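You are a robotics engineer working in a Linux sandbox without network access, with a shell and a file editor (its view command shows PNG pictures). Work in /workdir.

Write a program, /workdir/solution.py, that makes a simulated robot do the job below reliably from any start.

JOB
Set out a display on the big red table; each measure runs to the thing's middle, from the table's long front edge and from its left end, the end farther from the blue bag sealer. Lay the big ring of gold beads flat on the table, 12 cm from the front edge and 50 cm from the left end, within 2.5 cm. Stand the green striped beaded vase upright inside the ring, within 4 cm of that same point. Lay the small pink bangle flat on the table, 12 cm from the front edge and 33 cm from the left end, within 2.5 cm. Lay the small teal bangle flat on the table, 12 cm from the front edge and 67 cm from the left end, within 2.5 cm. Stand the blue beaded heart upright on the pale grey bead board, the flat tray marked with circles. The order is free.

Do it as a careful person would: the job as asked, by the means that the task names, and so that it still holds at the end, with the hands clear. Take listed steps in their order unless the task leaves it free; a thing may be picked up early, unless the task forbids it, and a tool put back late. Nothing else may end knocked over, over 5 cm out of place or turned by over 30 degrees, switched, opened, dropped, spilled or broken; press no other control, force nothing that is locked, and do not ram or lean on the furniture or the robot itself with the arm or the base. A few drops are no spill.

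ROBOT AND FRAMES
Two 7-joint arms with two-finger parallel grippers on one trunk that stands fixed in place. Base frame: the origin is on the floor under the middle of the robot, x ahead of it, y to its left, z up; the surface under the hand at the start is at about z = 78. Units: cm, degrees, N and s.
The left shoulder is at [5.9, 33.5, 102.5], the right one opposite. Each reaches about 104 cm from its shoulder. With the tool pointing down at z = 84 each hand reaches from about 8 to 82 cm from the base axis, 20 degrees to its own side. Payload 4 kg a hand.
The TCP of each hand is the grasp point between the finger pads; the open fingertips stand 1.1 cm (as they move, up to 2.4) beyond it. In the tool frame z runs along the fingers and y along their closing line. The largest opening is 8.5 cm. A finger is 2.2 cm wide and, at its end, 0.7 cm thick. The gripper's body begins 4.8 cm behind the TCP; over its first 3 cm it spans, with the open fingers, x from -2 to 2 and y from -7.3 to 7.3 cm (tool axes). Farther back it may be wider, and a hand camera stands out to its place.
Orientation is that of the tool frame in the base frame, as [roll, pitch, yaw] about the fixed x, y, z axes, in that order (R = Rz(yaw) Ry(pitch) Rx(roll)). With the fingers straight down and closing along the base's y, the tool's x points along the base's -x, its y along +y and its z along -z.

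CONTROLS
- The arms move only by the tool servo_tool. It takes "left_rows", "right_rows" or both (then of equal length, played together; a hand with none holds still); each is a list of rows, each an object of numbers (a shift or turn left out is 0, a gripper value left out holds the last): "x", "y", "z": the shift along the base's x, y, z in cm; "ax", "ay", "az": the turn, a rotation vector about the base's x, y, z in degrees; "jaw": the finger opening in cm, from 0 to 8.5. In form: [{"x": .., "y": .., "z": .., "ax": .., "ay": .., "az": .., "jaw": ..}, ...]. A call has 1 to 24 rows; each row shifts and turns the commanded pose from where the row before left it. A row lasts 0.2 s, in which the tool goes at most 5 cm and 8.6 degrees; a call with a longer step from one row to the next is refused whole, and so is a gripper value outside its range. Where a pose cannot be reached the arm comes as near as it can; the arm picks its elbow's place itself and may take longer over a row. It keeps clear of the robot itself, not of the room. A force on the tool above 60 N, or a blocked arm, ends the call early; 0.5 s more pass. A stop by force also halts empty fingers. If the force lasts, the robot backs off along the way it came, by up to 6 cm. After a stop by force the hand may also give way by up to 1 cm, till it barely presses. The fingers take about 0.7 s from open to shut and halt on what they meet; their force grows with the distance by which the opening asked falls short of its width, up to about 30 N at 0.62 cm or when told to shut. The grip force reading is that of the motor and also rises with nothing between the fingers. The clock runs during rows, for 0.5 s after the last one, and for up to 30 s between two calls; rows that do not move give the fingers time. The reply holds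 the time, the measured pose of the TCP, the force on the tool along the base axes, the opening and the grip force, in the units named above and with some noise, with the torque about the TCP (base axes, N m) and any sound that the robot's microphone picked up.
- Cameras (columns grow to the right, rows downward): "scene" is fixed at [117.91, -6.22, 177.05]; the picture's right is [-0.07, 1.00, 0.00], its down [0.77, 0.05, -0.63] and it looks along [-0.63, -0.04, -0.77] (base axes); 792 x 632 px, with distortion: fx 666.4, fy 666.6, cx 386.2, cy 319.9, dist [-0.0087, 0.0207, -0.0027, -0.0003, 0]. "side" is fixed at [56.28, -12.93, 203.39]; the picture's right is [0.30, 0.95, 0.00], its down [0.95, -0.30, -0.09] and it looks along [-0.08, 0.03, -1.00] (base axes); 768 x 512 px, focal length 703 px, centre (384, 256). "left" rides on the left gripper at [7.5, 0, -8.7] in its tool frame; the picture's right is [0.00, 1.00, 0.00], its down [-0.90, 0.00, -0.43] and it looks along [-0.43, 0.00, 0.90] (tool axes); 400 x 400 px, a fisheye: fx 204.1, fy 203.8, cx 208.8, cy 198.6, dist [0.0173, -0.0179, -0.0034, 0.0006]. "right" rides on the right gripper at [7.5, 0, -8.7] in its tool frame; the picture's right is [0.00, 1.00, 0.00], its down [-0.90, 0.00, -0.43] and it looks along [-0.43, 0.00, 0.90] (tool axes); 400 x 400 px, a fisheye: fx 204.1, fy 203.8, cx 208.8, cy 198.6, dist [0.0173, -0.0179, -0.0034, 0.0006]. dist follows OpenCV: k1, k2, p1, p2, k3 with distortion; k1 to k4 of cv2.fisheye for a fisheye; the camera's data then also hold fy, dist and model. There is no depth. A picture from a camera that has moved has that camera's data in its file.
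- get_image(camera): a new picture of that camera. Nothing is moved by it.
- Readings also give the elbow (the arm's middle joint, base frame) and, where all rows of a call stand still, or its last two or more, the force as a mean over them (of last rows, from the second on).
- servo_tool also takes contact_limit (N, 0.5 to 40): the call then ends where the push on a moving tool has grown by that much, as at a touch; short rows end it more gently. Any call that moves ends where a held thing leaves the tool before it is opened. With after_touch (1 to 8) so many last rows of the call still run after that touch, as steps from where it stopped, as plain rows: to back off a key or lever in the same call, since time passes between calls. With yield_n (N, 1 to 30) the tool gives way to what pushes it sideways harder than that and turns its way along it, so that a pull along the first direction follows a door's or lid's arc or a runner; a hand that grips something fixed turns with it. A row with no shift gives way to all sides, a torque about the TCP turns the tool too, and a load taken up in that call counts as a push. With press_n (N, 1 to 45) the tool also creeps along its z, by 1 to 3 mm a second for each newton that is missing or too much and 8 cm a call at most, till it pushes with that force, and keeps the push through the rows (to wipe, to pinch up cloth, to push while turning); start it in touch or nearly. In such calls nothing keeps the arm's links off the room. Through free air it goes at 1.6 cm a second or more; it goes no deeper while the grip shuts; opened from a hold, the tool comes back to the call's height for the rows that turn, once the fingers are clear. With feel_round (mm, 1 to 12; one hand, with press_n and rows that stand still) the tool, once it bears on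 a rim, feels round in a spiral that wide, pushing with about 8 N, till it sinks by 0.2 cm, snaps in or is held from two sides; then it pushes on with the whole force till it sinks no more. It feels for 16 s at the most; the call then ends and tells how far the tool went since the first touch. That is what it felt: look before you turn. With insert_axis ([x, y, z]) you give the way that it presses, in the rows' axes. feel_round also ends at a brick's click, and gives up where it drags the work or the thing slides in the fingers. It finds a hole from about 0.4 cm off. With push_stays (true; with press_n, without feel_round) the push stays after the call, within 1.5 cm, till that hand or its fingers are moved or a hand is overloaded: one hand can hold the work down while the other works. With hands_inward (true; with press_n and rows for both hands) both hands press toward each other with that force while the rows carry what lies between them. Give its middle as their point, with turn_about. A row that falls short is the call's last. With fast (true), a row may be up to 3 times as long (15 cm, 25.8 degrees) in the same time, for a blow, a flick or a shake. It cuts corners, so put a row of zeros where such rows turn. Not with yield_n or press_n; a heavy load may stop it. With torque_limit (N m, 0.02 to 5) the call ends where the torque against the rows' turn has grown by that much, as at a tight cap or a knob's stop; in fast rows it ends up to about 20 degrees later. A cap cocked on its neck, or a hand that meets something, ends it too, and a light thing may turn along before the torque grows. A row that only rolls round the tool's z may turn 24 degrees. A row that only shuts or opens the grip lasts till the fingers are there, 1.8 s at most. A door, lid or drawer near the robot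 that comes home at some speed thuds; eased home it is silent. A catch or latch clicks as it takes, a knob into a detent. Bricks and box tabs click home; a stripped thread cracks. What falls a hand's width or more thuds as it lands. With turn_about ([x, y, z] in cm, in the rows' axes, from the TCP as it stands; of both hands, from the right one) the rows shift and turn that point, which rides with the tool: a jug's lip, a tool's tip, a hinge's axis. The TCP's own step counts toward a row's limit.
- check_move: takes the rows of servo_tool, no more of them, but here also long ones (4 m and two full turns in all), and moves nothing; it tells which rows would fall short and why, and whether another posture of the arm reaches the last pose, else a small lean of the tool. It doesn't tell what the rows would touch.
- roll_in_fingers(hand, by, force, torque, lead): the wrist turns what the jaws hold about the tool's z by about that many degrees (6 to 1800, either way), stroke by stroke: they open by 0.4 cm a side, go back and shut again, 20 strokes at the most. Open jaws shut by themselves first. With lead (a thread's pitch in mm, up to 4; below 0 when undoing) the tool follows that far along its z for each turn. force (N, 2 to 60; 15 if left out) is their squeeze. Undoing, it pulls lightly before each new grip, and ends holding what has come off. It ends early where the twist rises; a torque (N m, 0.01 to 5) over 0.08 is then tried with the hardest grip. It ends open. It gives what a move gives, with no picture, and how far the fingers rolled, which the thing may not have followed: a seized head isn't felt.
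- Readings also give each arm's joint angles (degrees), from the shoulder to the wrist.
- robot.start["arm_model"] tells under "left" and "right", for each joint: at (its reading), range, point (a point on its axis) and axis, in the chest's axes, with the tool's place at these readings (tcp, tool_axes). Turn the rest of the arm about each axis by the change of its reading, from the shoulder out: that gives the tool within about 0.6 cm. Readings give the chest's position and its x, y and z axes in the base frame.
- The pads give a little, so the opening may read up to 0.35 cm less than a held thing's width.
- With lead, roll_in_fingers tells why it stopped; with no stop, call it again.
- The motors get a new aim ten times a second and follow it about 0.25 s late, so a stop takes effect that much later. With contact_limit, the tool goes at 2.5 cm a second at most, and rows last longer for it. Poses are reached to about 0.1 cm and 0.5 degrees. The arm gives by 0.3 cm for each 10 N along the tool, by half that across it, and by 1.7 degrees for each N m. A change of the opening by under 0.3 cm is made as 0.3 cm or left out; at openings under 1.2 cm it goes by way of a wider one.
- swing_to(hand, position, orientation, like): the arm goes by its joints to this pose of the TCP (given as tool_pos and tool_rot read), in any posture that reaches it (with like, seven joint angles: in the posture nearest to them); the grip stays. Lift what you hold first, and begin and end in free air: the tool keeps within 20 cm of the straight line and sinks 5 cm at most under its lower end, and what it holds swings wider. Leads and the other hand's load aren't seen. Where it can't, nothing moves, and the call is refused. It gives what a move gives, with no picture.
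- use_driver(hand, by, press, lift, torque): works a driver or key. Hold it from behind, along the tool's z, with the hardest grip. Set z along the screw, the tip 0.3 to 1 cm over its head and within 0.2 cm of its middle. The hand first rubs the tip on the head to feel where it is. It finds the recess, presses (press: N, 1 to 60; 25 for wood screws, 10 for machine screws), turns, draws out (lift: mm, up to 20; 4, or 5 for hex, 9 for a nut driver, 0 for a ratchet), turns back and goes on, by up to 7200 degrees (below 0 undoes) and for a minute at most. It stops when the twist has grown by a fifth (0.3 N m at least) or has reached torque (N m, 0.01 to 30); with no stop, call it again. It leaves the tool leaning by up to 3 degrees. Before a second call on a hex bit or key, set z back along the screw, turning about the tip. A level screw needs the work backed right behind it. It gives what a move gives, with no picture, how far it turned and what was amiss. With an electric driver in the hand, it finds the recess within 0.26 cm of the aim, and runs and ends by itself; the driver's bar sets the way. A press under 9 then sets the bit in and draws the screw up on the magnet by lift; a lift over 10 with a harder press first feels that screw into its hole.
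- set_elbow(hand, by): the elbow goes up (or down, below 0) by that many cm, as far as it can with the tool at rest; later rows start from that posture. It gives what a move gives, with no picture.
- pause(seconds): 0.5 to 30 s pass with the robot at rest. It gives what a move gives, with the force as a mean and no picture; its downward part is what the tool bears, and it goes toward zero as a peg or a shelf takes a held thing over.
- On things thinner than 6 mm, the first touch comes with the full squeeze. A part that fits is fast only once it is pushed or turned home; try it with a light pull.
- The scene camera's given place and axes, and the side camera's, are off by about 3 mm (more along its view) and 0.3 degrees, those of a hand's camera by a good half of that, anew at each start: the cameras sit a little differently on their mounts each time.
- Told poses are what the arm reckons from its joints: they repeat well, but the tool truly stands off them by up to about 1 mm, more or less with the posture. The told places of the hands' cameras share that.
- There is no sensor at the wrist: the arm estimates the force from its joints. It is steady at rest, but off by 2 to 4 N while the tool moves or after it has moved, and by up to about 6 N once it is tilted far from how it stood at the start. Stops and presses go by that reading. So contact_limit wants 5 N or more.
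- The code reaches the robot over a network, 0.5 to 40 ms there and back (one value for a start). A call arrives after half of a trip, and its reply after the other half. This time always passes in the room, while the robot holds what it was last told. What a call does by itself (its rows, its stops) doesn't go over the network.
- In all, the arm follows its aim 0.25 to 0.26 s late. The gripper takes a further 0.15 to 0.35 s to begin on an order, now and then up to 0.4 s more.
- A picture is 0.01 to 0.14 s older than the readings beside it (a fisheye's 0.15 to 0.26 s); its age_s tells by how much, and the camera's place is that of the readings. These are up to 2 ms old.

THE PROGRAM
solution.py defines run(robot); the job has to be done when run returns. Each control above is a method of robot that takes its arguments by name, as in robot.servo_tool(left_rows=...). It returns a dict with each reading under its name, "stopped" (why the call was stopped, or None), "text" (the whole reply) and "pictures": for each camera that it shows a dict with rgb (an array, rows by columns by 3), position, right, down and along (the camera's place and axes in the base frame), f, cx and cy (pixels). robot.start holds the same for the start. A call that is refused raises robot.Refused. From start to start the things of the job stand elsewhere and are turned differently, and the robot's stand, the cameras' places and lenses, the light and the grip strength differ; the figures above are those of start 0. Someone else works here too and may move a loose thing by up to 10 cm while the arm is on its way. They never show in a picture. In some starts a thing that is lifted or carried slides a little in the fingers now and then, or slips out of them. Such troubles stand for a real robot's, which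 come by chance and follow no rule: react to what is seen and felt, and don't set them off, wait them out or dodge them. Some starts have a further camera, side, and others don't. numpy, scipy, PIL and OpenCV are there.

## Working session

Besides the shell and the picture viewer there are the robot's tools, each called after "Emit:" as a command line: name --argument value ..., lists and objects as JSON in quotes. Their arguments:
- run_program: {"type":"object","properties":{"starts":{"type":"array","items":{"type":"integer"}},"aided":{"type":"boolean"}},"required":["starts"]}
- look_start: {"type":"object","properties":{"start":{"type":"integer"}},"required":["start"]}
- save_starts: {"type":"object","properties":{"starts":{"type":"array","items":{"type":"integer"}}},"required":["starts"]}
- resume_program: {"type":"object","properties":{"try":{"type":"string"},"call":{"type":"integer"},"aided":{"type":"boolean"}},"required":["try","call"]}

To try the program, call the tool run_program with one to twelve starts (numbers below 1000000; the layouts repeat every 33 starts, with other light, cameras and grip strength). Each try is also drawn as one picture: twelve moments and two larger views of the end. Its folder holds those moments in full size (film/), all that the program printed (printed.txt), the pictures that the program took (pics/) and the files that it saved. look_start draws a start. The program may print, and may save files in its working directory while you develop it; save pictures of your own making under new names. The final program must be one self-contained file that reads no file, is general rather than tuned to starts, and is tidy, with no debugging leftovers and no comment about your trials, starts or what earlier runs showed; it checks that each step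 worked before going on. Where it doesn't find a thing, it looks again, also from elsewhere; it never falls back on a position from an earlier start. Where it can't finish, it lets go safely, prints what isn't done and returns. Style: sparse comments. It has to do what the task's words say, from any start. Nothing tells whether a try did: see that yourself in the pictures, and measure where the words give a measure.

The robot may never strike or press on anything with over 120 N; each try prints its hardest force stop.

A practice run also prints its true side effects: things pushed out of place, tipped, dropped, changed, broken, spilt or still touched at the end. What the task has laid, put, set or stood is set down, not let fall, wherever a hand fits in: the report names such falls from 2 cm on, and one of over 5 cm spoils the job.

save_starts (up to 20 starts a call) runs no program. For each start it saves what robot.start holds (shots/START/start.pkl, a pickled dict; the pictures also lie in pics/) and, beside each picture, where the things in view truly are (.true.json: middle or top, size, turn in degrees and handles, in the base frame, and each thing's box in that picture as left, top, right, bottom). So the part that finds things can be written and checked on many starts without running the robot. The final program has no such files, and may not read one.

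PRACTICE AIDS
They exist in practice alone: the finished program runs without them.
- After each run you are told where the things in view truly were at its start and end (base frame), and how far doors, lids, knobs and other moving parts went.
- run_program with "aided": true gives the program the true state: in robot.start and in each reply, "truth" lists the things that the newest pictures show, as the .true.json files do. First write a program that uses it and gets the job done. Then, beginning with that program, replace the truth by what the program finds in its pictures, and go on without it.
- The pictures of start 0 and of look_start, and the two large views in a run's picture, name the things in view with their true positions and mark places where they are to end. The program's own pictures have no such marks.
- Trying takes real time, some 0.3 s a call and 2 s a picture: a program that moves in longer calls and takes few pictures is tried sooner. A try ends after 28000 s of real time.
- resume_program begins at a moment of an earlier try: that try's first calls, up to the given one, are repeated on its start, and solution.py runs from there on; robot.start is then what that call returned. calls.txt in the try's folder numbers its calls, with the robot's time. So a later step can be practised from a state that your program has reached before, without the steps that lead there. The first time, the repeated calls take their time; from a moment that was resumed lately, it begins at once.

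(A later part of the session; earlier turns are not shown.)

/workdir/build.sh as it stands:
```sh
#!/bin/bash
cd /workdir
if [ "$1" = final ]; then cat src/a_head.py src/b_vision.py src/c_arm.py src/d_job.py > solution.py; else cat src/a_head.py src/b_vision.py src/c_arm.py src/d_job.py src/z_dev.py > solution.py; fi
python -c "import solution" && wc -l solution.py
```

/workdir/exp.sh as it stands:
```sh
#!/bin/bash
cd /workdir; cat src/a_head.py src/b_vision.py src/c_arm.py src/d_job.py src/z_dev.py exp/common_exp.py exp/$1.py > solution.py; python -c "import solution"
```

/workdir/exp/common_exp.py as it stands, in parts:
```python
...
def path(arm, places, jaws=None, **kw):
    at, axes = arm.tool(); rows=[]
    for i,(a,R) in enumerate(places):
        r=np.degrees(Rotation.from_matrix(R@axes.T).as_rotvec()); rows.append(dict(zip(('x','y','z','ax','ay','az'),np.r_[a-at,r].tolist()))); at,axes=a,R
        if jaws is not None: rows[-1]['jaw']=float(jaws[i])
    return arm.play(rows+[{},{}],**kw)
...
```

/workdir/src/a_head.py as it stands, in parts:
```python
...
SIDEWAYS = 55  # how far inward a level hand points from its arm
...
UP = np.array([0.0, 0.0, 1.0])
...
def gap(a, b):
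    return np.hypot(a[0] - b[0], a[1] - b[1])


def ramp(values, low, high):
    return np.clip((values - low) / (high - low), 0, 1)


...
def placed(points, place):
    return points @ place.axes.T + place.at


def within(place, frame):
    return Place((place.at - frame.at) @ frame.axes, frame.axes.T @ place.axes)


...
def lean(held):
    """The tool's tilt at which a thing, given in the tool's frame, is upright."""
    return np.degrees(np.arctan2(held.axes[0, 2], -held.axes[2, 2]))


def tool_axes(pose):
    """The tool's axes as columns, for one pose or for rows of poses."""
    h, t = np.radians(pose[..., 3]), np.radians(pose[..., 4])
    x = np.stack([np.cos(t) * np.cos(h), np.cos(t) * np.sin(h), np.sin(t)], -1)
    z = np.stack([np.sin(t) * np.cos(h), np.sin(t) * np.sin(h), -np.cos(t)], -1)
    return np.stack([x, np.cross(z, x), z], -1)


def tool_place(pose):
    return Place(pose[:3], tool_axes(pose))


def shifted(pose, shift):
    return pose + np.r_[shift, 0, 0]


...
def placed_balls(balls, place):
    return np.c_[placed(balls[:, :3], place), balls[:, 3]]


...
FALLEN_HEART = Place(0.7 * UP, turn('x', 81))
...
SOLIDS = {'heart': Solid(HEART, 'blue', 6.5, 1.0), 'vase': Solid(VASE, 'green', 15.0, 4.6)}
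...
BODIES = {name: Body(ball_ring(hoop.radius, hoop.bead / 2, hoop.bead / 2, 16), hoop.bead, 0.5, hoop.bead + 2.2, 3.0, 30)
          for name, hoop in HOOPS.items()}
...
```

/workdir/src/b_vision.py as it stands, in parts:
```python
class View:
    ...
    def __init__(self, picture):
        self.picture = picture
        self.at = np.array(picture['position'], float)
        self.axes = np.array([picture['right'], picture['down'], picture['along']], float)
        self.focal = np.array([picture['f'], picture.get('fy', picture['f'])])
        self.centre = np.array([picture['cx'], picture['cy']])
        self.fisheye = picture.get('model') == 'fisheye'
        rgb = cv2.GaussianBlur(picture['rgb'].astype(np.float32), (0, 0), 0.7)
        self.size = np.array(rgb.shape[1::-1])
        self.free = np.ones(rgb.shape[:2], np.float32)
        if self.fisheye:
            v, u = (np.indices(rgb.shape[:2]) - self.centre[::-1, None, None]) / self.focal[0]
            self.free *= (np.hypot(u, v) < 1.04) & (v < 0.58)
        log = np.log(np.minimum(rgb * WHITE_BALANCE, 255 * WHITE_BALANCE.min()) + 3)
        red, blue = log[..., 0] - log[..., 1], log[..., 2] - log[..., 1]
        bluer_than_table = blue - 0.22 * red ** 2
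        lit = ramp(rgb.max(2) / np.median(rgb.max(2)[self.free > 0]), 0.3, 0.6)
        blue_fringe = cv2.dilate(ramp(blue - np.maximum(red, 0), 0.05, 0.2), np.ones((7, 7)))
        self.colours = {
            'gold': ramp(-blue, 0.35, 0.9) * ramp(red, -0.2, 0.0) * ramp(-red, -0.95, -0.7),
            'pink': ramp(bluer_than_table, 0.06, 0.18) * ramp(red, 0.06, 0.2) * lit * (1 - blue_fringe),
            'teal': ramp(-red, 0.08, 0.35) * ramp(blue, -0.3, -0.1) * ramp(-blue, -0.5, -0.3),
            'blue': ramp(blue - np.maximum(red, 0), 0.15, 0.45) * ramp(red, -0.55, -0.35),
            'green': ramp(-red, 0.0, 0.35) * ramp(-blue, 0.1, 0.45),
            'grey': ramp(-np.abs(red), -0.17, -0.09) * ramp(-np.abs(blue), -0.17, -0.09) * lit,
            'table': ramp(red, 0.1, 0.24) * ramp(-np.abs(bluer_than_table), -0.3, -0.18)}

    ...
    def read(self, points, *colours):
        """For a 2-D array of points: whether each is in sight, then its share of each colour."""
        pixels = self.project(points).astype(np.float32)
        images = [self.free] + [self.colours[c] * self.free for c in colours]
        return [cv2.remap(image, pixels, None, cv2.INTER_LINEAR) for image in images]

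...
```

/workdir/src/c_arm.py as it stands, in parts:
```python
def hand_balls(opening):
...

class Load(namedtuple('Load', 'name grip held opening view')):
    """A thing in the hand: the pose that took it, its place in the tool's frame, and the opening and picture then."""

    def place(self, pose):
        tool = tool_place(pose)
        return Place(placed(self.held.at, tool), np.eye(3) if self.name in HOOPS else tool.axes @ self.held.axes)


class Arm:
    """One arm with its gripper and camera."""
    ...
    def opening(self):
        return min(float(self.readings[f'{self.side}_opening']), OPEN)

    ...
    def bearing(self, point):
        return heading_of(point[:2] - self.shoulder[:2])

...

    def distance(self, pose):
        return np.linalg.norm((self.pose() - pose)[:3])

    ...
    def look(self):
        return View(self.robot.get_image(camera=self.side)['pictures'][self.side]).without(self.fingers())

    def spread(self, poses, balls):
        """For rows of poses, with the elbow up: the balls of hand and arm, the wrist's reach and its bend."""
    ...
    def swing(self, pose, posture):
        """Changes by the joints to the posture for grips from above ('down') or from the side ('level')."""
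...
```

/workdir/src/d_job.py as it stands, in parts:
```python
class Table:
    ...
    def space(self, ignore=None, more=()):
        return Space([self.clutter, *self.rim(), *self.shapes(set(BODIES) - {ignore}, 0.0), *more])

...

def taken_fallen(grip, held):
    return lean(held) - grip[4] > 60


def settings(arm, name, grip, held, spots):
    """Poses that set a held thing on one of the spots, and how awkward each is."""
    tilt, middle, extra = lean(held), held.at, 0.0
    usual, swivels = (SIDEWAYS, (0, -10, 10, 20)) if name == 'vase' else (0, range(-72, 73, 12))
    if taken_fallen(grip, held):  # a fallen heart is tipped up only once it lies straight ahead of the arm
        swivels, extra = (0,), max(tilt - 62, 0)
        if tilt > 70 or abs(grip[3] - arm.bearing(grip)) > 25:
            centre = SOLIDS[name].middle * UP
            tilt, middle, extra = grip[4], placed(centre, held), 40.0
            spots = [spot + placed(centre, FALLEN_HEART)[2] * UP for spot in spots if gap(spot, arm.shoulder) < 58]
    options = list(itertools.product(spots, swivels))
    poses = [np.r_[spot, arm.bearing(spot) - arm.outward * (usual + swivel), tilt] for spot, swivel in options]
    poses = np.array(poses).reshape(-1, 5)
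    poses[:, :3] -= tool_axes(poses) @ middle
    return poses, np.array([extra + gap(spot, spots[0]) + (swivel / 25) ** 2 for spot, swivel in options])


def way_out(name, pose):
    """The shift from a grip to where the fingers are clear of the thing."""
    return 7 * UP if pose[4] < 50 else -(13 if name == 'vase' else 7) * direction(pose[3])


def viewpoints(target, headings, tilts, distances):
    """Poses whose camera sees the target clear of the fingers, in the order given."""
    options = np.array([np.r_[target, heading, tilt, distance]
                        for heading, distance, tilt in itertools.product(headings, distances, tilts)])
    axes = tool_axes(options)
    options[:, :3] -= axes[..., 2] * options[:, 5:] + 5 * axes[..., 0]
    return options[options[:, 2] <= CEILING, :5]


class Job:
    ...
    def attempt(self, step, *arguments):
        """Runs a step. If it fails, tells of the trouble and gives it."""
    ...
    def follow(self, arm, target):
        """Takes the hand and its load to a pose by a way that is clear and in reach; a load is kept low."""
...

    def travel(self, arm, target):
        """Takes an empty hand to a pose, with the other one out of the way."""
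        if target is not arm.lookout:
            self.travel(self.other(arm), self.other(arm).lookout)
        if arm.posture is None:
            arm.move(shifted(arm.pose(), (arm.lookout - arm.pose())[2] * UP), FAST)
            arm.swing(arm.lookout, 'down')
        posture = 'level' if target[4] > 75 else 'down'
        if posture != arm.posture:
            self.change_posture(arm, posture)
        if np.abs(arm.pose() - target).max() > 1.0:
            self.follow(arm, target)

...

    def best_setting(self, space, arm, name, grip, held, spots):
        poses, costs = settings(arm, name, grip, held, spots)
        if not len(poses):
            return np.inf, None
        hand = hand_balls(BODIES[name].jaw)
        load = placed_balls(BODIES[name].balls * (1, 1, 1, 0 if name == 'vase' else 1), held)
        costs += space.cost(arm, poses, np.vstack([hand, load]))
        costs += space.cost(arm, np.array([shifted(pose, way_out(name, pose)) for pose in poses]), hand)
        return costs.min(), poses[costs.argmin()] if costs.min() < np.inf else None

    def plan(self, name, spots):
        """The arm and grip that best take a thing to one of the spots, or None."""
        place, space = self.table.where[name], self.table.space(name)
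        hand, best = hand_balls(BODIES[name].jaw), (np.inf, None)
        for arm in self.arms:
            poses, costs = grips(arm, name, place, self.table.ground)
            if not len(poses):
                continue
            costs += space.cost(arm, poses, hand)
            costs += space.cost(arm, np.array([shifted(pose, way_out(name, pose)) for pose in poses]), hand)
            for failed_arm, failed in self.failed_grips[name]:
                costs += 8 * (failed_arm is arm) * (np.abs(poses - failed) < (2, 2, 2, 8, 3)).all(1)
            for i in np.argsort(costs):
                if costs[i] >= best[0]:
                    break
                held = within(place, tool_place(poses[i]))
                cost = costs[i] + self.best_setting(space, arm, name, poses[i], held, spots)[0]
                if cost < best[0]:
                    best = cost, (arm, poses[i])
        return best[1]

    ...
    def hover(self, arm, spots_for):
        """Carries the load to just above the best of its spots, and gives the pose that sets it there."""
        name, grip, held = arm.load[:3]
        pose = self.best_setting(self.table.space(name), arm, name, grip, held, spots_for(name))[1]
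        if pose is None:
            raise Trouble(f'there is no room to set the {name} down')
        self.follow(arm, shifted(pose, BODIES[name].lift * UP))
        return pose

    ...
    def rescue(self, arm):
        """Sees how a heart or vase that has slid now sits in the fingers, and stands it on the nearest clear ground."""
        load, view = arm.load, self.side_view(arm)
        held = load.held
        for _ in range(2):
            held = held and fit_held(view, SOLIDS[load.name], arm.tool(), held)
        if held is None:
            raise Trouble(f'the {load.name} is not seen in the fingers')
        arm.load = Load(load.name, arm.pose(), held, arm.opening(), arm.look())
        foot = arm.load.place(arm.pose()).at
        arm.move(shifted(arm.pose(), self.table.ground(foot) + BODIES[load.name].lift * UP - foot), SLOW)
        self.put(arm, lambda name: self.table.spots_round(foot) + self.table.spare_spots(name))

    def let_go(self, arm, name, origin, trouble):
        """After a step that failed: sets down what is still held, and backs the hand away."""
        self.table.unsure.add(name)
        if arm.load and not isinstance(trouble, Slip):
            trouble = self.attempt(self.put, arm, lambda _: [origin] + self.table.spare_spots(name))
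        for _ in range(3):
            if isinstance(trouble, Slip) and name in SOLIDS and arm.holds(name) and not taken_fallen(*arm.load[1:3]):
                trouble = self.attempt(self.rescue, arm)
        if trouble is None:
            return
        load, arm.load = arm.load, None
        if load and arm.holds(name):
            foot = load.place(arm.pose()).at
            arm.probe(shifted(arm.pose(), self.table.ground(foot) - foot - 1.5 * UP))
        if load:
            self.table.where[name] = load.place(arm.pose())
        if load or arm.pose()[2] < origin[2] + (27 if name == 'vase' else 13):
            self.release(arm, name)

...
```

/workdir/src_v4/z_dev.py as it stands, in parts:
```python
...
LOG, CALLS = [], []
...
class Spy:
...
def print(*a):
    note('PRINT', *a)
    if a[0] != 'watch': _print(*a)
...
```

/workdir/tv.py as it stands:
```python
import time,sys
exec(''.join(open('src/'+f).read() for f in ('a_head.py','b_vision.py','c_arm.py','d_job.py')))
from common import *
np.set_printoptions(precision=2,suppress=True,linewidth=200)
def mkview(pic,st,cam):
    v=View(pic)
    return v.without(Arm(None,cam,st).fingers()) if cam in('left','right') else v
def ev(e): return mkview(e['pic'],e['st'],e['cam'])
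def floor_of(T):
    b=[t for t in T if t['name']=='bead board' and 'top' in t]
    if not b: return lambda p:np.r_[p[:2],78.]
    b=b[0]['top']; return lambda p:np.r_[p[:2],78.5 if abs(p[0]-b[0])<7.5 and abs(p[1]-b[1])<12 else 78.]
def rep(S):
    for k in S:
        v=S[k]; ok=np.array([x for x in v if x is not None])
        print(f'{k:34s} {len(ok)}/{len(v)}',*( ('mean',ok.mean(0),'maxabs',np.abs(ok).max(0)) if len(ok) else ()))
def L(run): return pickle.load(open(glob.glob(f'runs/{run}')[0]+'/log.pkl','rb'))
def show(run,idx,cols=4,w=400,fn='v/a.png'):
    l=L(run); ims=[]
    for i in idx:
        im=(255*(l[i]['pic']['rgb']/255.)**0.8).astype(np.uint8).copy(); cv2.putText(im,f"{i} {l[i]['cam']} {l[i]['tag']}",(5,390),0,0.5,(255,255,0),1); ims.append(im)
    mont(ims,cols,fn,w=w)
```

View /workdir/v/a.png

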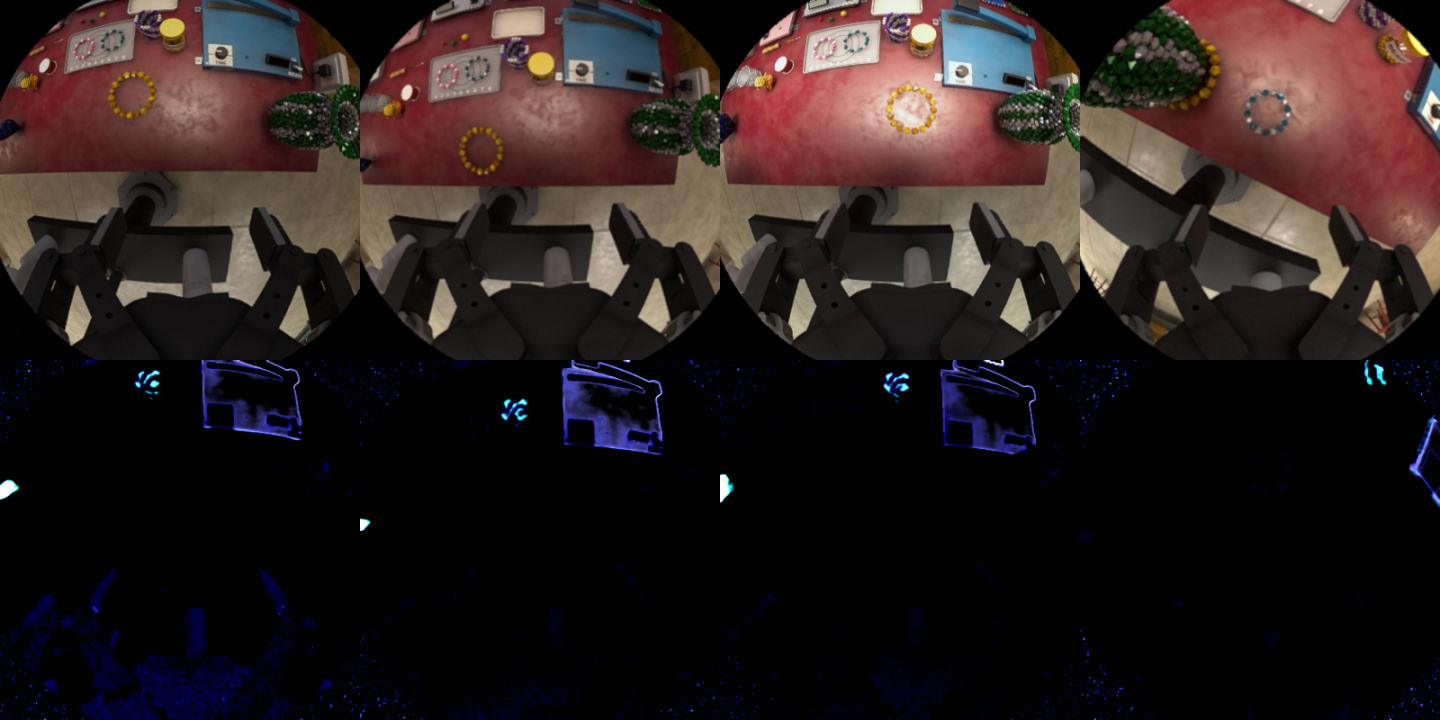

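```bash
cd /workdir; python - <<'E'
def rep(p,a,b):
    s=open(p).read(); assert s.count(a)==1,(p,a); open(p,'w').write(s.replace(a,b))
rep('src/b_vision.py',"'blue': ramp(blue - np.maximum(red, 0), 0.15, 0.45)","'blue': ramp(blue - 0.6 * np.maximum(red, 0), 0.15, 0.45)")
rep('src/c_arm.py',"""class Load(namedtuple('Load', 'name grip held opening view')):
    \"\"\"A thing in the hand: the pose that took it, its place in the tool's frame, and the opening and picture then.\"\"\"

""","""class Load(namedtuple('Load', 'name grip held opening view slid', defaults=(None, None, False))):
    \"\"\"A thing in the hand: the pose that took it, its place in the tool's frame, and the opening and picture then.\"\"\"

    def taken_fallen(self):
        return lean(self.held) - self.grip[4] > 60

""")
rep('src/c_arm.py',"""    def distance(self, pose):
""","""    def wound_up(self):
        \"\"\"Whether the forearm has rolled over, as it may where the wrist passes through straight.\"\"\"
        return self.posture == 'down' and abs(self.readings[f'{self.side}_joint angles'][4]) > 100

    def distance(self, pose):
""")
s=open('src/d_job.py').read()
a=s.index('def taken_fallen'); b=s.index('def way_out')
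s=s[:a]+'''def settings(arm, load, spots):
    """Poses that set a load on one of the spots, and how awkward each is. What has slid is turned least."""
    name, grip, held = load[:3]
    tilt, middle, extra = lean(held), held.at, 0.0
    inward, swivels = (SIDEWAYS, (0, -10, 10, 20)) if name == 'vase' else (0, range(-72, 73, 12))
    if load.taken_fallen():  # a fallen heart is tipped up only once it lies straight ahead of the arm
        swivels, extra = (0,), max(tilt - 62, 0)
        if tilt > 70 or abs(grip[3] - arm.bearing(grip)) > 25:
            centre = SOLIDS[name].middle * UP
            tilt, middle, extra = grip[4], placed(centre, held), 40.0
            spots = [spot + placed(centre, FALLEN_HEART)[2] * UP for spot in spots if gap(spot, arm.shoulder) < 58]
    poses, costs = np.zeros((0, 5)), []
    for spot, swivel in itertools.product(spots, swivels):
        usual = grip[3] if load.slid else arm.bearing(spot) - arm.outward * inward
        poses = np.vstack([poses, np.r_[spot, usual - arm.outward * swivel, tilt]])
        costs.append(extra + gap(spot, spots[0]) + (swivel / 25) ** 2)
    poses[:, :3] -= tool_axes(poses) @ middle
    return poses, np.array(costs)


'''+s[b:]
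open('src/d_job.py','w').write(s)
rep('src/d_job.py',"""    poses, costs = np.zeros((0, 5)), []
""","""    poses, costs = [], []
""")
rep('src/d_job.py',"""        poses = np.vstack([poses, np.r_[spot, usual - arm.outward * swivel, tilt]])
""","""        poses.append(np.r_[spot, usual - arm.outward * swivel, tilt])
""")
rep('src/d_job.py',"""    poses[:, :3] -= tool_axes(poses) @ middle
    return poses, np.array(costs)
""","""    poses = np.reshape(poses, (-1, 5))
    poses[:, :3] -= tool_axes(poses) @ middle
    return poses, np.array(costs)
""")
rep('src/d_job.py',"""    def best_setting(self, space, arm, name, grip, held, spots):
        poses, costs = settings(arm, name, grip, held, spots)
        if not len(poses):
            return np.inf, None
        hand = hand_balls(BODIES[name].jaw)
        load = placed_balls(BODIES[name].balls * (1, 1, 1, 0 if name == 'vase' else 1), held)
        costs += space.cost(arm, poses, np.vstack([hand, load]))
        costs += space.cost(arm, np.array([shifted(pose, way_out(name, pose)) for pose in poses]), hand)
        return costs.min(), poses[costs.argmin()] if costs.min() < np.inf else None

""","")
rep('src/d_job.py',"""def viewpoints(""","""def best_setting(space, arm, load, spots):
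    poses, costs = settings(arm, load, spots)
    if not len(poses):
        return np.inf, None
    hand = hand_balls(BODIES[load.name].jaw)
    balls = placed_balls(BODIES[load.name].balls * (1, 1, 1, 0 if load.name == 'vase' else 1), load.held)
    costs += space.cost(arm, poses, np.vstack([hand, balls]))
    costs += space.cost(arm, np.array([shifted(pose, way_out(load.name, pose)) for pose in poses]), hand)
    return costs.min(), poses[costs.argmin()] if costs.min() < np.inf else None


def viewpoints(""")
rep('src/d_job.py',"""                held = within(place, tool_place(poses[i]))
                cost = costs[i] + self.best_setting(space, arm, name, poses[i], held, spots)[0]
""","""                load = Load(name, poses[i], within(place, tool_place(poses[i])))
                cost = costs[i] + best_setting(space, arm, load, spots)[0]
""")
rep('src/d_job.py',"""        name, grip, held = arm.load[:3]
        pose = self.best_setting(self.table.space(name), arm, name, grip, held, spots_for(name))[1]
""","""        name = arm.load.name
        pose = best_setting(self.table.space(name), arm, arm.load, spots_for(name))[1]
""")
rep('src/d_job.py',"arm.load = Load(load.name, arm.pose(), held, arm.opening(), arm.look())","arm.load = Load(load.name, arm.pose(), held, arm.opening(), arm.look(), slid=True)")
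rep('src/d_job.py',"not taken_fallen(*arm.load[1:3])","not arm.load.taken_fallen()")
rep('src/d_job.py',"        if posture != arm.posture:\n","        if posture != arm.posture or arm.wound_up():\n")
E
./build.sh; cat exp.sh; ls exp; cat exp/e3.py exp/e6.py; sed -n 130,137p runs/033_start92/calls.txt | cut -c1-120
```

```text
1257 solution.py
#!/bin/bash
cd /workdir; cat src/a_head.py src/b_vision.py src/c_arm.py src/d_job.py src/z_dev.py exp/common_exp.py exp/$1.py > solution.py; python -c "import solution"
common_exp.py
e1.py
e2.py
e3.py
e4.py
e5.py
e6.py
_run=run
def run(robot):
    robot.start['pictures']={'scene':0}
    r=Spy(robot); arm=Arm(r,'left',dict(robot.start)); p=np.r_[48,32,100,0,5.]; goto(arm,p[:3],tool_axes(p))
    robot.start.update({k:v for k,v in arm.readings.items() if k!='pictures'})
    _run(robot)
import glob
def restore(job, name):
    """Finds the earlier try that holds this very state, and takes its table and load."""
    key=[job.robot.start[s+'_tool_pos'] for s in ('left','right')]; best=(9e9,)
    for d in glob.glob('/workdir/runs/0*/calls.pkl'):
        if not any('/%s_'%k in d for k in SRC): continue
        C=pickle.load(open(d,'rb'))
        for i,c in enumerate(C):
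            if c[0]!='plan':
                e=np.abs(np.array([c[2][s+'_tool_pos'] for s in ('left','right')])-key).sum()+abs(c[2]['clock']-job.robot.start['clock'])
                if e<best[0]: best=(e,C,i,d)
    _,C,i,d=best; _print('restored',d,i,round(best[0],2))
    j=max(k for k in range(i) if C[k][0]=='plan'); S=C[j][2]; T=job.table
    T.where={k:Place(*v) for k,v in S['where'].items()}; T.clutter=S['clutter'].astype(float); T.corner=Place(*S['corner'])
    side=C[i][1]; arm=[a for a in job.arms if a.side==side][0]
    g=next(k for k in range(j,i+1) if C[k][0]=='take' and C[k][2][side+'_opening']<8)
    then=Arm(None,side,C[g][2]); at,axes=within(T.where[name],then.tool())
    if name=='heart':
        axes=within(Place(at,turn('z',then.pose()[3])),then.tool()).axes
    arm.load=Load(name,then.pose(),Place(at*(1,0,1),axes),then.opening(),None)
    if name=='vase': arm.posture='level'
    return arm,T.ground(T.where[name].at)
SRC=('013','014','015')
def run(robot):
    robot.start['pictures']={'scene':0}
    job=resumed(robot); name='vase' if any(a.pose()[4]>80 for a in job.arms) else 'heart'
    arm,origin=restore(job,name)
    try:
        job.let_go(arm,name,origin,Slip('x'))
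        job.robot.get_image(camera=arm.side); _print(tr(job,{'heart':'beaded heart','vase':'striped beaded vase'}[name]))
    finally: pickle.dump(LOG, open('log.pkl', 'wb')); pickle.dump(CALLS, open('calls.pkl', 'wb'))
130 202.0 s get_image
131 204.0 s servo_tool
132 204.1 s get_image
133 206.8 s servo_tool
134 206.8 s check_move
135 206.9 s check_move
136 210.6 s servo_tool
137 214.3 s servo_tool
```

```bash
cd /workdir; sed -i "s/SRC=('013','014','015')/SRC=('013','014','015','032','033')/" exp/e6.py; cat > exp/e7.py <<'E'
def run(robot):
    robot.start['pictures']={'scene':0}
    job=Job(Spy(robot))
    for a in job.arms: a.posture='down'
    try: job.run()
    finally: pickle.dump(LOG, open('log.pkl', 'wb')); pickle.dump(CALLS, open('calls.pkl', 'wb'))
E
./exp.sh e7
```

```text
(no output)
```

Emit:
resume_program --try "runs/033_start92" --call 174 --aided true

```text
start 92: the program ran to its end; ended at 521 s after 168 calls; force stops 0; side effects: none; picture: runs/034_start92/film.png
truly, at the start (base frame, cm): bead ring middle [53.5, -20.1, 79.0], turned -167.0 degrees; threading table front edge top [47.5, -9.0, 78.0], turned -90.0 degrees; striped beaded vase middle [49.6, -39.7, 93.4], turned -109.0 degrees; bead bangle middle [79.6, 0.0, 79.1], turned -90.0 degrees; bead bangle middle [80.1, -10.0, 79.1], turned -90.0 degrees; beaded heart middle [42.5, 39.9, 83.4], turned -125.0 degrees; bead board top [79.6, -5.0, 78.5], turned -90.0 degrees; bag sealer time dial middle [67.1, -38.5, 83.2], turned to 0.0 degrees (shut 0.0, open 180.0); beaded duck middle [72.5, 21.5, 81.7], turned -110.0 degrees; jar lid middle [76.6, -28.5, 87.4], turned -90.0 degrees; thread spool middle [76.6, 14.0, 80.2], turned -90.0 degrees; screw-top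 jar middle [76.6, -28.5, 82.9], turned -90.0 degrees; bead cup middle [76.6, 30.0, 81.8], turned -90.0 degrees
truly, at the end (base frame, cm): bead ring middle [47.6, 5.4, 79.0], turned -163.0 degrees; threading table front edge top [47.5, -9.0, 78.0], turned -90.0 degrees; striped beaded vase middle [47.6, 5.2, 93.4], turned -59.0 degrees; bead bangle middle [47.7, 22.9, 78.6], turned -61.0 degrees; bead bangle middle [47.1, -11.0, 78.6], turned -142.0 degrees; beaded heart middle [79.3, -4.4, 83.9], turned -27.0 degrees; bead board top [79.6, -5.0, 78.5], turned -90.0 degrees; bag sealer time dial middle [67.1, -38.5, 83.2], turned to 0.0 degrees (shut 0.0, open 180.0); jar lid middle [76.6, -28.5, 87.4], turned -90.0 degrees
truly, parts that move: bag sealer time dial turns from 0 (shut) to 180 (open) degrees: 0 at the start, 0 to 0 on the way, 0 at the end; bag sealer arm turns from -13 (shut) to 0 (open) degrees: -13 at the start, -13 to -13 on the way, -13 at the end; bag sealer power switch turns from -28 (shut) to 28 (open) degrees: -28 at the start, -28 to -28 on the way, -28 at the end; bead spinner power switch turns from -28 (shut) to 28 (open) degrees: -28 at the start, -28 to -28 on the way, -28 at the end; bead gauge power switch turns from -28 (shut) to 28 (open) degrees: -28 at the start, -28 to -28 on the way, -28 at the end; bead gauge thumb lever turns from 0 (shut) to 17 (open) degrees: -0 at the start, -0 to -0 on the way, -0 at the end; counting scale tare button slides from 0 (shut) to 2 (open) mm: -0 at the start, -0 to -0 on the way, -0 at the end
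the left arm cannot change its posture
the left arm cannot change its posture
the left arm cannot change its posture
The display is set out.
```

```bash
cd /workdir; grep -v "find\| pic " runs/034_start92/out.txt | cut -c1-330 | sed -e 's/ o .* q / q /' | head -32
```

```text
2 servo l t=281 [ 43.97  11.96 121.02 -29.59   7.8 ] q [160, -28, 91, 65, -145, -105, 154] survey>change_posture>follow 
3 swing_to REFUSED it found no way there; nothing moved
5 servo l t=283 [ 44.01  31.98 121.02  -2.3    8.  ] q [117, -25, 78, 74, -150, -102, 152] survey>change_posture>follow 
6 swing_to REFUSED it found no way there; nothing moved
PRINT the left arm cannot change its posture
8 servo l t=286 [ 44.04  11.98 121.03 -29.33   8.1 ] q [159, -28, 92, 65, -146, -104, 155] survey>change_posture>follow 
9 swing_to REFUSED it found no way there; nothing moved
11 servo l t=288 [ 43.97  32.05 121.02  -2.16   7.9 ] q [117, -24, 78, 74, -150, -102, 153] survey>change_posture>follow 
12 swing_to REFUSED it found no way there; nothing moved
PRINT the left arm cannot change its posture
14 servo l t=291 [ 44.02  12.01 121.04 -29.53   8.2 ] q [159, -27, 92, 65, -147, -104, 155] survey>change_posture>follow 
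15 swing_to REFUSED it found no way there; nothing moved
17 servo l t=294 [ 43.97  32.08 120.98  -2.3    7.5 ] q [117, -25, 79, 74, -151, -103, 153] survey>change_posture>follow 
18 swing_to REFUSED it found no way there; nothing moved
PRINT the left arm cannot change its posture
20 servo l t=296 [ 44.01  11.9  120.92 -29.2    8.3 ] q [159, -27, 92, 66, -147, -103, 155] survey>change_posture>follow 
21 swing l t=311 [ 43.98  11.97 121.04 -29.5    8.1 ] q [30, 12, 2, 63, -1, 97, 1] survey>change_posture 
23 servo l t=314 [ 45.98  30.06 118.96  -0.     9.9 ] q [16, 5, 13, 76, -1, 90, -3] survey>follow 
27 servo r t=318 [ 58.49 -14.34 119.99  20.05  28.1 ] q [31, 14, 17, 70, -6, 69, 5] survey>search>follow 
30 servo r t=321 [ 46.07 -30.   119.    -0.    10.  ] q [25, 5, 23, 76, -1, 89, -2] survey>search>follow 
32 servo l t=323 [ 58.52  14.31 120.03 -19.7   28.1 ] q [23, 14, 5, 69, -2, 69, 2] survey>search>follow 
35 servo l t=326 [ 46.    29.97 118.96  -0.3    9.9 ] q [15, 5, 12, 76, 0, 89, -3] survey>search>follow 
37 servo r t=329 [ 46.48 -55.08 119.97 -27.7   10.  ] q [-1, 16, 42, 64, -12, 94, 11] survey>search>follow 
40 servo r t=332 [ 46.04 -30.01 119.03  -0.25   9.9 ] q [25, 5, 23, 76, -1, 90, -3] survey>search>follow 
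42 servo l t=335 [ 46.51  55.17 120.04  27.97  10.  ] q [-10, 14, 27, 63, -8, 94, 7] survey>search>follow 
45 servo l t=338 [ 46.03  29.91 119.03   0.22  10.  ] q [14, 5, 10, 76, 0, 89, -4] survey>search>follow 
47 servo r t=341 [ 43.6   -7.07 120.03  34.83  10.  ] q [43, 13, 12, 64, -4, 93, 3] survey>search>follow 
50 servo r t=344 [ 46.02 -30.   119.04   0.1   10.2 ] q [26, 5, 24, 76, -2, 89, -2] survey>search>follow 
52 servo l t=346 [ 43.6    7.13 119.98 -35.27   9.9 ] q [31, 14, -5, 64, 2, 93, 0] survey>search>follow 
56 servo l t=350 [ 46.02  30.03 118.96   0.25   9.9 ] q [12, 5, 8, 76, 0, 89, -4] inspect>follow 
58 servo r t=352 [ 43.93 -38.99 118.46  -8.01   4.9 ] q [16, 6, 30, 75, -4, 94, 5] inspect>follow 
61 servo r t=356 [70.21 -8.63 98.99 20.83 14.7 ] q [28, 45, 17, 52, -14, 70, 7] inspect>follow 
```

```bash
cd /workdir; export OMP_NUM_THREADS=1; python - <<'E'
from tv import *
a=Arm(None,'left',{})
for d,z in ((58,128),(62,130),(60,130)):
  for t in (55,60,65,70,75,80):
    p=np.r_[a.shoulder[0]+d,a.shoulder[1],z,0,t]; c,r,reach,bend=a.spread(p[None],hand_balls(8.5)); print(d,z,t,reach.round(),bend.round())
E
python - <<'E'
def rep(p,a,b):
    s=open(p).read(); assert s.count(a)==1,(p,a); open(p,'w').write(s.replace(a,b))
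rep('/workdir/src/d_job.py',"""        posture = 'level' if target[4] > 75 else 'down'
        if posture != arm.posture or arm.wound_up():
""","""        if arm.wound_up():
            self.attempt(self.unwind, arm)
        posture = 'level' if target[4] > 75 else 'down'
        if posture != arm.posture:
""")
rep('/workdir/src/d_job.py',"""    def travel(self, arm, target):
""","""    def unwind(self, arm):
        \"\"\"Rolls the forearm back high above the table, with the wrist nearly straight.\"\"\"
        pose = np.r_[arm.shoulder + (60.0, 0.0, 27.5), 0.0, 72.0]
        self.follow(arm, pose)
        arm.swing(pose, 'down')

    def travel(self, arm, target):
""")
E
cat > exp/e8.py <<'E'
def run(robot):
    job=Job(Spy(robot))
    for a in job.arms: a.posture='down'
    for a in job.arms: job.travel(a,a.lookout)
E
./exp.sh e8; grep -n "q \[" runs/013_start53/out.txt | awk '$3=="l"' | grep -m3 -E ", -1[0-9][0-9], -[0-9]+, -?[0-9]+\]" | cut -c1-200
```

```text
58 128 55 [54.] [37.]
58 128 60 [51.] [28.]
58 128 65 [49.] [19.]
58 128 70 [46.] [9.]
58 128 75 [44.] [1.]
58 128 80 [41.] [11.]
62 130 55 [58.] [41.]
62 130 60 [56.] [32.]
62 130 65 [53.] [22.]
62 130 70 [50.] [13.]
62 130 75 [48.] [3.]
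62 130 80 [46.] [7.]
60 130 55 [57.] [41.]
60 130 60 [54.] [32.]
60 130 65 [52.] [22.]
60 130 70 [49.] [13.]
60 130 75 [47.] [3.]
60 130 80 [44.] [7.]
170:138 servo l t=210 [57.61 35.21 95.81  2.02 33.7 ] o 8.49 F [-0.3, -0.7, 1.0] q [-42, 24, -51, 116, -121, -23, 127] let_go>release 
171:140 servo l t=213 [ 46.07  29.95 118.94  -0.35  10.1 ] o 8.49 F [-1.1, -0.9, 1.2] q [-52, 23, -88, 74, -151, -95, 150] survey>follow 
182:146 servo l t=217 [ 51.58  35.02 103.49   1.69   4.8 ] o 8.49 F [-0.5, -0.6, 1.0] q [-46, 37, -77, 86, -142, -81, 147] inspect>follow 
```

Emit:
resume_program --try "runs/033_start92" --call 174

```text
start 92: the program ran to its end; ended at 292 s after 5 calls; force stops 0; side effects: none; picture: runs/035_start92/film.png
truly, at the start (base frame, cm): bead ring middle [53.5, -20.1, 79.0], turned -167.0 degrees; threading table front edge top [47.5, -9.0, 78.0], turned -90.0 degrees; striped beaded vase middle [49.6, -39.7, 93.4], turned -109.0 degrees; bead bangle middle [79.6, 0.0, 79.1], turned -90.0 degrees; bead bangle middle [80.1, -10.0, 79.1], turned -90.0 degrees; beaded heart middle [42.5, 39.9, 83.4], turned -125.0 degrees; bead board top [79.6, -5.0, 78.5], turned -90.0 degrees; bag sealer time dial middle [67.1, -38.5, 83.2], turned to 0.0 degrees (shut 0.0, open 180.0); beaded duck middle [72.5, 21.5, 81.7], turned -110.0 degrees; jar lid middle [76.6, -28.5, 87.4], turned -90.0 degrees; thread spool middle [76.6, 14.0, 80.2], turned -90.0 degrees; screw-top jar middle [76.6, -28.5, 82.9], turned -90.0 degrees; bead cup middle [76.6, 30.0, 81.8], turned -90.0 degrees
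truly, at the end (base frame, cm): bead ring middle [47.6, 5.4, 79.0], turned -163.0 degrees; threading table front edge top [47.5, -9.0, 78.0], turned -90.0 degrees; striped beaded vase middle [49.6, -39.7, 93.4], turned -109.0 degrees; bead bangle middle [47.7, 22.9, 78.6], turned -61.0 degrees; bead bangle middle [47.1, -11.0, 78.6], turned -142.0 degrees; beaded heart middle [51.6, 44.0, 83.4], turned 62.0 degrees; bead board top [79.6, -5.0, 78.5], turned -90.0 degrees; bag sealer time dial middle [67.1, -38.5, 83.2], turned to 0.0 degrees (shut 0.0, open 180.0); jar lid middle [76.6, -28.5, 87.4], turned -90.0 degrees
truly, parts that move: bag sealer time dial turns from 0 (shut) to 180 (open) degrees: 0 at the start, 0 to 0 on the way, 0 at the end; counting scale tare button slides from 0 (shut) to 2 (open) mm: -0 at the start, -0 to -0 on the way, -0 at the end
```

```bash
cd /workdir; cut -c1-250 runs/035_start92/out.txt | sed -e 's/ o .* q / q /' | head
```

```text
2 servo l t=280 [ 65.94  33.48 130.03  -0.19  71.7 ] q [96, -22, 73, 101, -100, -29, 116] follow 
3 swing l t=288 [ 65.93  33.46 130.    -0.22  72.  ] q [72, -6, 68, 101, 36, 11, -31]  
5 servo l t=292 [ 45.98  29.98 119.01   0.15  10.  ] q [119, -13, 99, 77, 16, 91, -18] follow 
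```

Emit:
resume_program --try "runs/013_start53" --call 138

```text
start 53: the program ran to its end; ended at 228 s after 5 calls; force stops 0; side effects: none; picture: runs/036_start53/film.png
truly, at the start (base frame, cm): bead ring middle [62.0, -14.8, 79.0], turned -165.0 degrees; threading table front edge top [52.5, -9.0, 78.0], turned -90.0 degrees; striped beaded vase middle [55.4, -56.5, 93.4], turned 43.0 degrees; bead bangle middle [80.0, 2.1, 79.1], turned -90.0 degrees; bead bangle middle [80.5, -7.9, 79.1], turned -90.0 degrees; beaded heart middle [58.0, 35.3, 83.4], turned -77.0 degrees; bead board top [80.0, -2.9, 78.5], turned -90.0 degrees; beaded duck middle [72.9, 23.6, 81.7], turned -110.0 degrees; jar lid middle [77.0, -26.4, 87.4], turned -90.0 degrees; thread spool middle [77.0, 16.1, 80.2], turned -90.0 degrees
truly, at the end (base frame, cm): bead ring middle [52.2, 6.1, 79.0], turned -139.0 degrees; threading table front edge top [52.5, -9.0, 78.0], turned -90.0 degrees; striped beaded vase middle [55.4, -56.5, 93.4], turned 43.0 degrees; bead bangle middle [51.9, 23.1, 78.6], turned -14.0 degrees; bead bangle middle [52.0, -10.8, 78.6], turned -118.0 degrees; beaded heart middle [57.3, 35.0, 83.4], turned 2.0 degrees; bead board top [80.0, -2.9, 78.5], turned -90.0 degrees; jar lid middle [77.0, -26.4, 87.4], turned -90.0 degrees
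truly, parts that move: counting scale tare button slides from 0 (shut) to 2 (open) mm: -0 at the start, -0 to -0 on the way, -0 at the end; bead spinner power switch turns from -28 (shut) to 28 (open) degrees: -28 at the start, -28 to -28 on the way, -28 at the end
```

```bash
cd /workdir; export OMP_NUM_THREADS=1; cut -c1-250 runs/036_start53/out.txt | sed -e 's/ o .* q / q /' | head -5; python - <<'E'
from tv import *
import os
M=[]
for d in sorted(glob.glob('runs/01[345]*')+glob.glob('runs/03[23]*')):
    if not os.path.exists(d+'/calls.pkl'): continue
    Q=np.array([st[h+'_joint angles'] for tag,h,st in pickle.load(open(d+'/calls.pkl','rb'))[4:] if tag!='plan' and Arm(None,h,st).pose()[4]<75])
    M.append((d[5:],*np.abs(Q).max(0).round()[[0,2,4]],Q[:,1].min()))
for k in (1,2,3): print([(m[0],int(m[k])) for m in sorted(M,key=lambda m:-m[k])[:6]])
print([(m[0],int(m[4])) for m in sorted(M,key=lambda m:m[4])[:6]])
E
```

```text
2 servo l t=215 [ 65.91  33.49 129.96  -0.01  72.1 ] q [-80, 8, -86, 98, -134, -12, 140] follow 
3 swing l t=224 [ 65.87  33.45 129.99  -0.24  72.  ] q [72, -7, 68, 101, 36, 11, -31]  
5 servo l t=228 [ 46.07  30.07 118.98   0.24  10.1 ] q [120, -13, 99, 77, 16, 91, -18] follow 
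[('033_start92', 167), ('015_start69', 72), ('014_start69', 71), ('013_start59', 70), ('032_start89', 69), ('013_start60', 68)]
[('033_start92', 134), ('013_start53', 88), ('014_start71', 70), ('013_start59', 68), ('013_start61', 65), ('032_start87', 64)]
[('033_start92', 175), ('013_start53', 152), ('032_start87', 71), ('014_start71', 66), ('033_start91', 62), ('033_start96', 58)]
[('033_start92', -46), ('014_start66', -8), ('015_start75', -5), ('015_start76', -2), ('014_start71', -1), ('013_start59', -1)]
```

```bash
cd /workdir; python - <<'E'
def rep(p,a,b):
    s=open(p).read(); assert s.count(a)==1,(p,a); open(p,'w').write(s.replace(a,b))
rep('/workdir/src/d_job.py',"""        \"\"\"Rolls the forearm back high above the table, with the wrist nearly straight.\"\"\"
        pose = np.r_[arm.shoulder + (60.0, 0.0, 27.5), 0.0, 72.0]
        self.follow(arm, pose)
        arm.swing(pose, 'down')
""","""        \"\"\"Rolls the forearm back while the wrist is nearly straight, and then the upper arm.\"\"\"
        for pose in (np.r_[arm.shoulder + (60.0, 0.0, 27.5), 0.0, 72.0], arm.lookout):
            self.follow(arm, pose)
            arm.swing(pose, 'down')
""")
rep('/workdir/src/c_arm.py',"""        \"\"\"Whether the forearm has rolled over, as it may where the wrist passes through straight.\"\"\"
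        return self.posture == 'down' and abs(self.readings[f'{self.side}_joint angles'][4]) > 100
""","""        \"\"\"Whether the shoulder or the forearm has rolled over, as may happen where the wrist is straight.\"\"\"
        return self.posture == 'down' and np.abs(self.readings[f'{self.side}_joint angles'][:5:2]).max() > 100
""")
E
./exp.sh e8
```

```text
(no output)
```

Emit:
resume_program --try "runs/033_start92" --call 208

```text
start 92: the program ran to its end; ended at 335 s after 6 calls; force stops 0; side effects: none; picture: runs/037_start92/film.png
truly, at the start (base frame, cm): bead ring middle [53.5, -20.1, 79.0], turned -167.0 degrees; threading table front edge top [47.5, -9.0, 78.0], turned -90.0 degrees; striped beaded vase middle [49.6, -39.7, 93.4], turned -109.0 degrees; bead bangle middle [79.6, 0.0, 79.1], turned -90.0 degrees; bead bangle middle [80.1, -10.0, 79.1], turned -90.0 degrees; beaded heart middle [42.5, 39.9, 83.4], turned -125.0 degrees; bead board top [79.6, -5.0, 78.5], turned -90.0 degrees; bag sealer time dial middle [67.1, -38.5, 83.2], turned to 0.0 degrees (shut 0.0, open 180.0); beaded duck middle [72.5, 21.5, 81.7], turned -110.0 degrees; jar lid middle [76.6, -28.5, 87.4], turned -90.0 degrees; thread spool middle [76.6, 14.0, 80.2], turned -90.0 degrees; screw-top jar middle [76.6, -28.5, 82.9], turned -90.0 degrees; bead cup middle [76.6, 30.0, 81.8], turned -90.0 degrees
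truly, at the end (base frame, cm): bead ring middle [47.6, 5.4, 79.0], turned -163.0 degrees; threading table front edge top [47.5, -9.0, 78.0], turned -90.0 degrees; striped beaded vase middle [49.6, -39.7, 93.4], turned -109.0 degrees; bead bangle middle [47.7, 22.9, 78.6], turned -61.0 degrees; bead bangle middle [47.1, -11.0, 78.6], turned -142.0 degrees; beaded heart middle [54.2, 41.9, 83.4], turned 22.0 degrees; bead board top [79.6, -5.0, 78.5], turned -90.0 degrees; bag sealer time dial middle [67.1, -38.5, 83.2], turned to 0.0 degrees (shut 0.0, open 180.0); jar lid middle [76.6, -28.5, 87.4], turned -90.0 degrees
truly, parts that move: bag sealer time dial turns from 0 (shut) to 180 (open) degrees: 0 at the start, 0 to 0 on the way, 0 at the end; counting scale tare button slides from 0 (shut) to 2 (open) mm: -0 at the start, -0 to -0 on the way, -0 at the end; bead spinner power switch turns from -28 (shut) to 28 (open) degrees: -28 at the start, -28 to -28 on the way, -28 at the end
```

```bash
cd /workdir; cut -c1-250 runs/037_start92/out.txt | sed -e 's/ o .* q / q /' | head -8; ./exp.sh e6
```

```text
2 servo l t=317 [ 65.86  33.52 129.93   0.18  72.  ] q [88, -14, 74, 102, -110, -19, 121] follow 
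3 swing l t=325 [ 65.88  33.48 130.02  -0.02  72.1 ] q [71, -6, 67, 102, 36, 10, -32]  
5 servo l t=329 [ 45.98  30.05 119.02  -0.04  10.1 ] q [118, -13, 98, 77, 16, 91, -18] follow 
6 swing l t=335 [ 46.03  30.04 119.01  -0.07   9.9 ] q [5, 5, 0, 75, 1, 90, -5]  
```

Emit:
resume_program --try "runs/033_start92" --call 133 --aided true

```text
start 92: the program ran to its end; ended at 235 s after 21 calls; force stops 0; side effects: none; picture: runs/038_start92/film.png
truly, at the start (base frame, cm): bead ring middle [53.5, -20.1, 79.0], turned -167.0 degrees; threading table front edge top [47.5, -9.0, 78.0], turned -90.0 degrees; striped beaded vase middle [49.6, -39.7, 93.4], turned -109.0 degrees; bead bangle middle [79.6, 0.0, 79.1], turned -90.0 degrees; bead bangle middle [80.1, -10.0, 79.1], turned -90.0 degrees; beaded heart middle [42.5, 39.9, 83.4], turned -125.0 degrees; bead board top [79.6, -5.0, 78.5], turned -90.0 degrees; bag sealer time dial middle [67.1, -38.5, 83.2], turned to 0.0 degrees (shut 0.0, open 180.0); beaded duck middle [72.5, 21.5, 81.7], turned -110.0 degrees; jar lid middle [76.6, -28.5, 87.4], turned -90.0 degrees; thread spool middle [76.6, 14.0, 80.2], turned -90.0 degrees; screw-top jar middle [76.6, -28.5, 82.9], turned -90.0 degrees; bead cup middle [76.6, 30.0, 81.8], turned -90.0 degrees
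truly, at the end (base frame, cm): bead ring middle [47.6, 5.4, 79.0], turned -163.0 degrees; threading table front edge top [47.5, -9.0, 78.0], turned -90.0 degrees; striped beaded vase middle [49.6, -39.7, 93.4], turned -109.0 degrees; bead bangle middle [47.7, 22.9, 78.6], turned -61.0 degrees; bead bangle middle [47.1, -11.0, 78.6], turned -142.0 degrees; beaded heart middle [45.7, 39.9, 83.4], turned -119.0 degrees; bead board top [79.6, -5.0, 78.5], turned -90.0 degrees; bead cup middle [76.6, 30.0, 81.8], turned -90.0 degrees; bead cup middle [78.6, 39.0, 81.8], turned -90.0 degrees; beaded duck middle [72.5, 21.5, 81.7], turned -110.0 degrees; bead cup middle [79.6, 48.0, 81.8], turned -90.0 degrees; bag sealer time dial middle [67.1, -38.5, 83.2], turned to 0.0 degrees (shut 0.0, open 180.0); thread spool middle [76.6, 14.0, 80.2], turned -90.0 degrees; jar lid middle [76.6, -28.5, 87.4], turned -90.0 degrees
truly, parts that move: bag sealer time dial turns from 0 (shut) to 180 (open) degrees: 0 at the start, 0 to 0 on the way, 0 at the end; bag sealer arm turns from -13 (shut) to 0 (open) degrees: -13 at the start, -13 to -13 on the way, -13 at the end; bag sealer power switch turns from -28 (shut) to 28 (open) degrees: -28 at the start, -28 to -28 on the way, -28 at the end; bead spinner power switch turns from -28 (shut) to 28 (open) degrees: -28 at the start, -28 to -28 on the way, -28 at the end; bead gauge power switch turns from -28 (shut) to 28 (open) degrees: -28 at the start, -28 to -28 on the way, -28 at the end; bead gauge thumb lever turns from 0 (shut) to 17 (open) degrees: -0 at the start, -0 to -0 on the way, -0 at the end; counting scale tare button slides from 0 (shut) to 2 (open) mm: -0 at the start, -0 to -0 on the way, -0 at the end
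restored /workdir/runs/033_start92/calls.pkl 73 0.02
{'centre': [45.7, 39.9, 83.4], 'yaw': -119.0, 'tilt': 0}
```

```bash
cd /workdir; ./build.sh
```

```text
1265 solution.py
```

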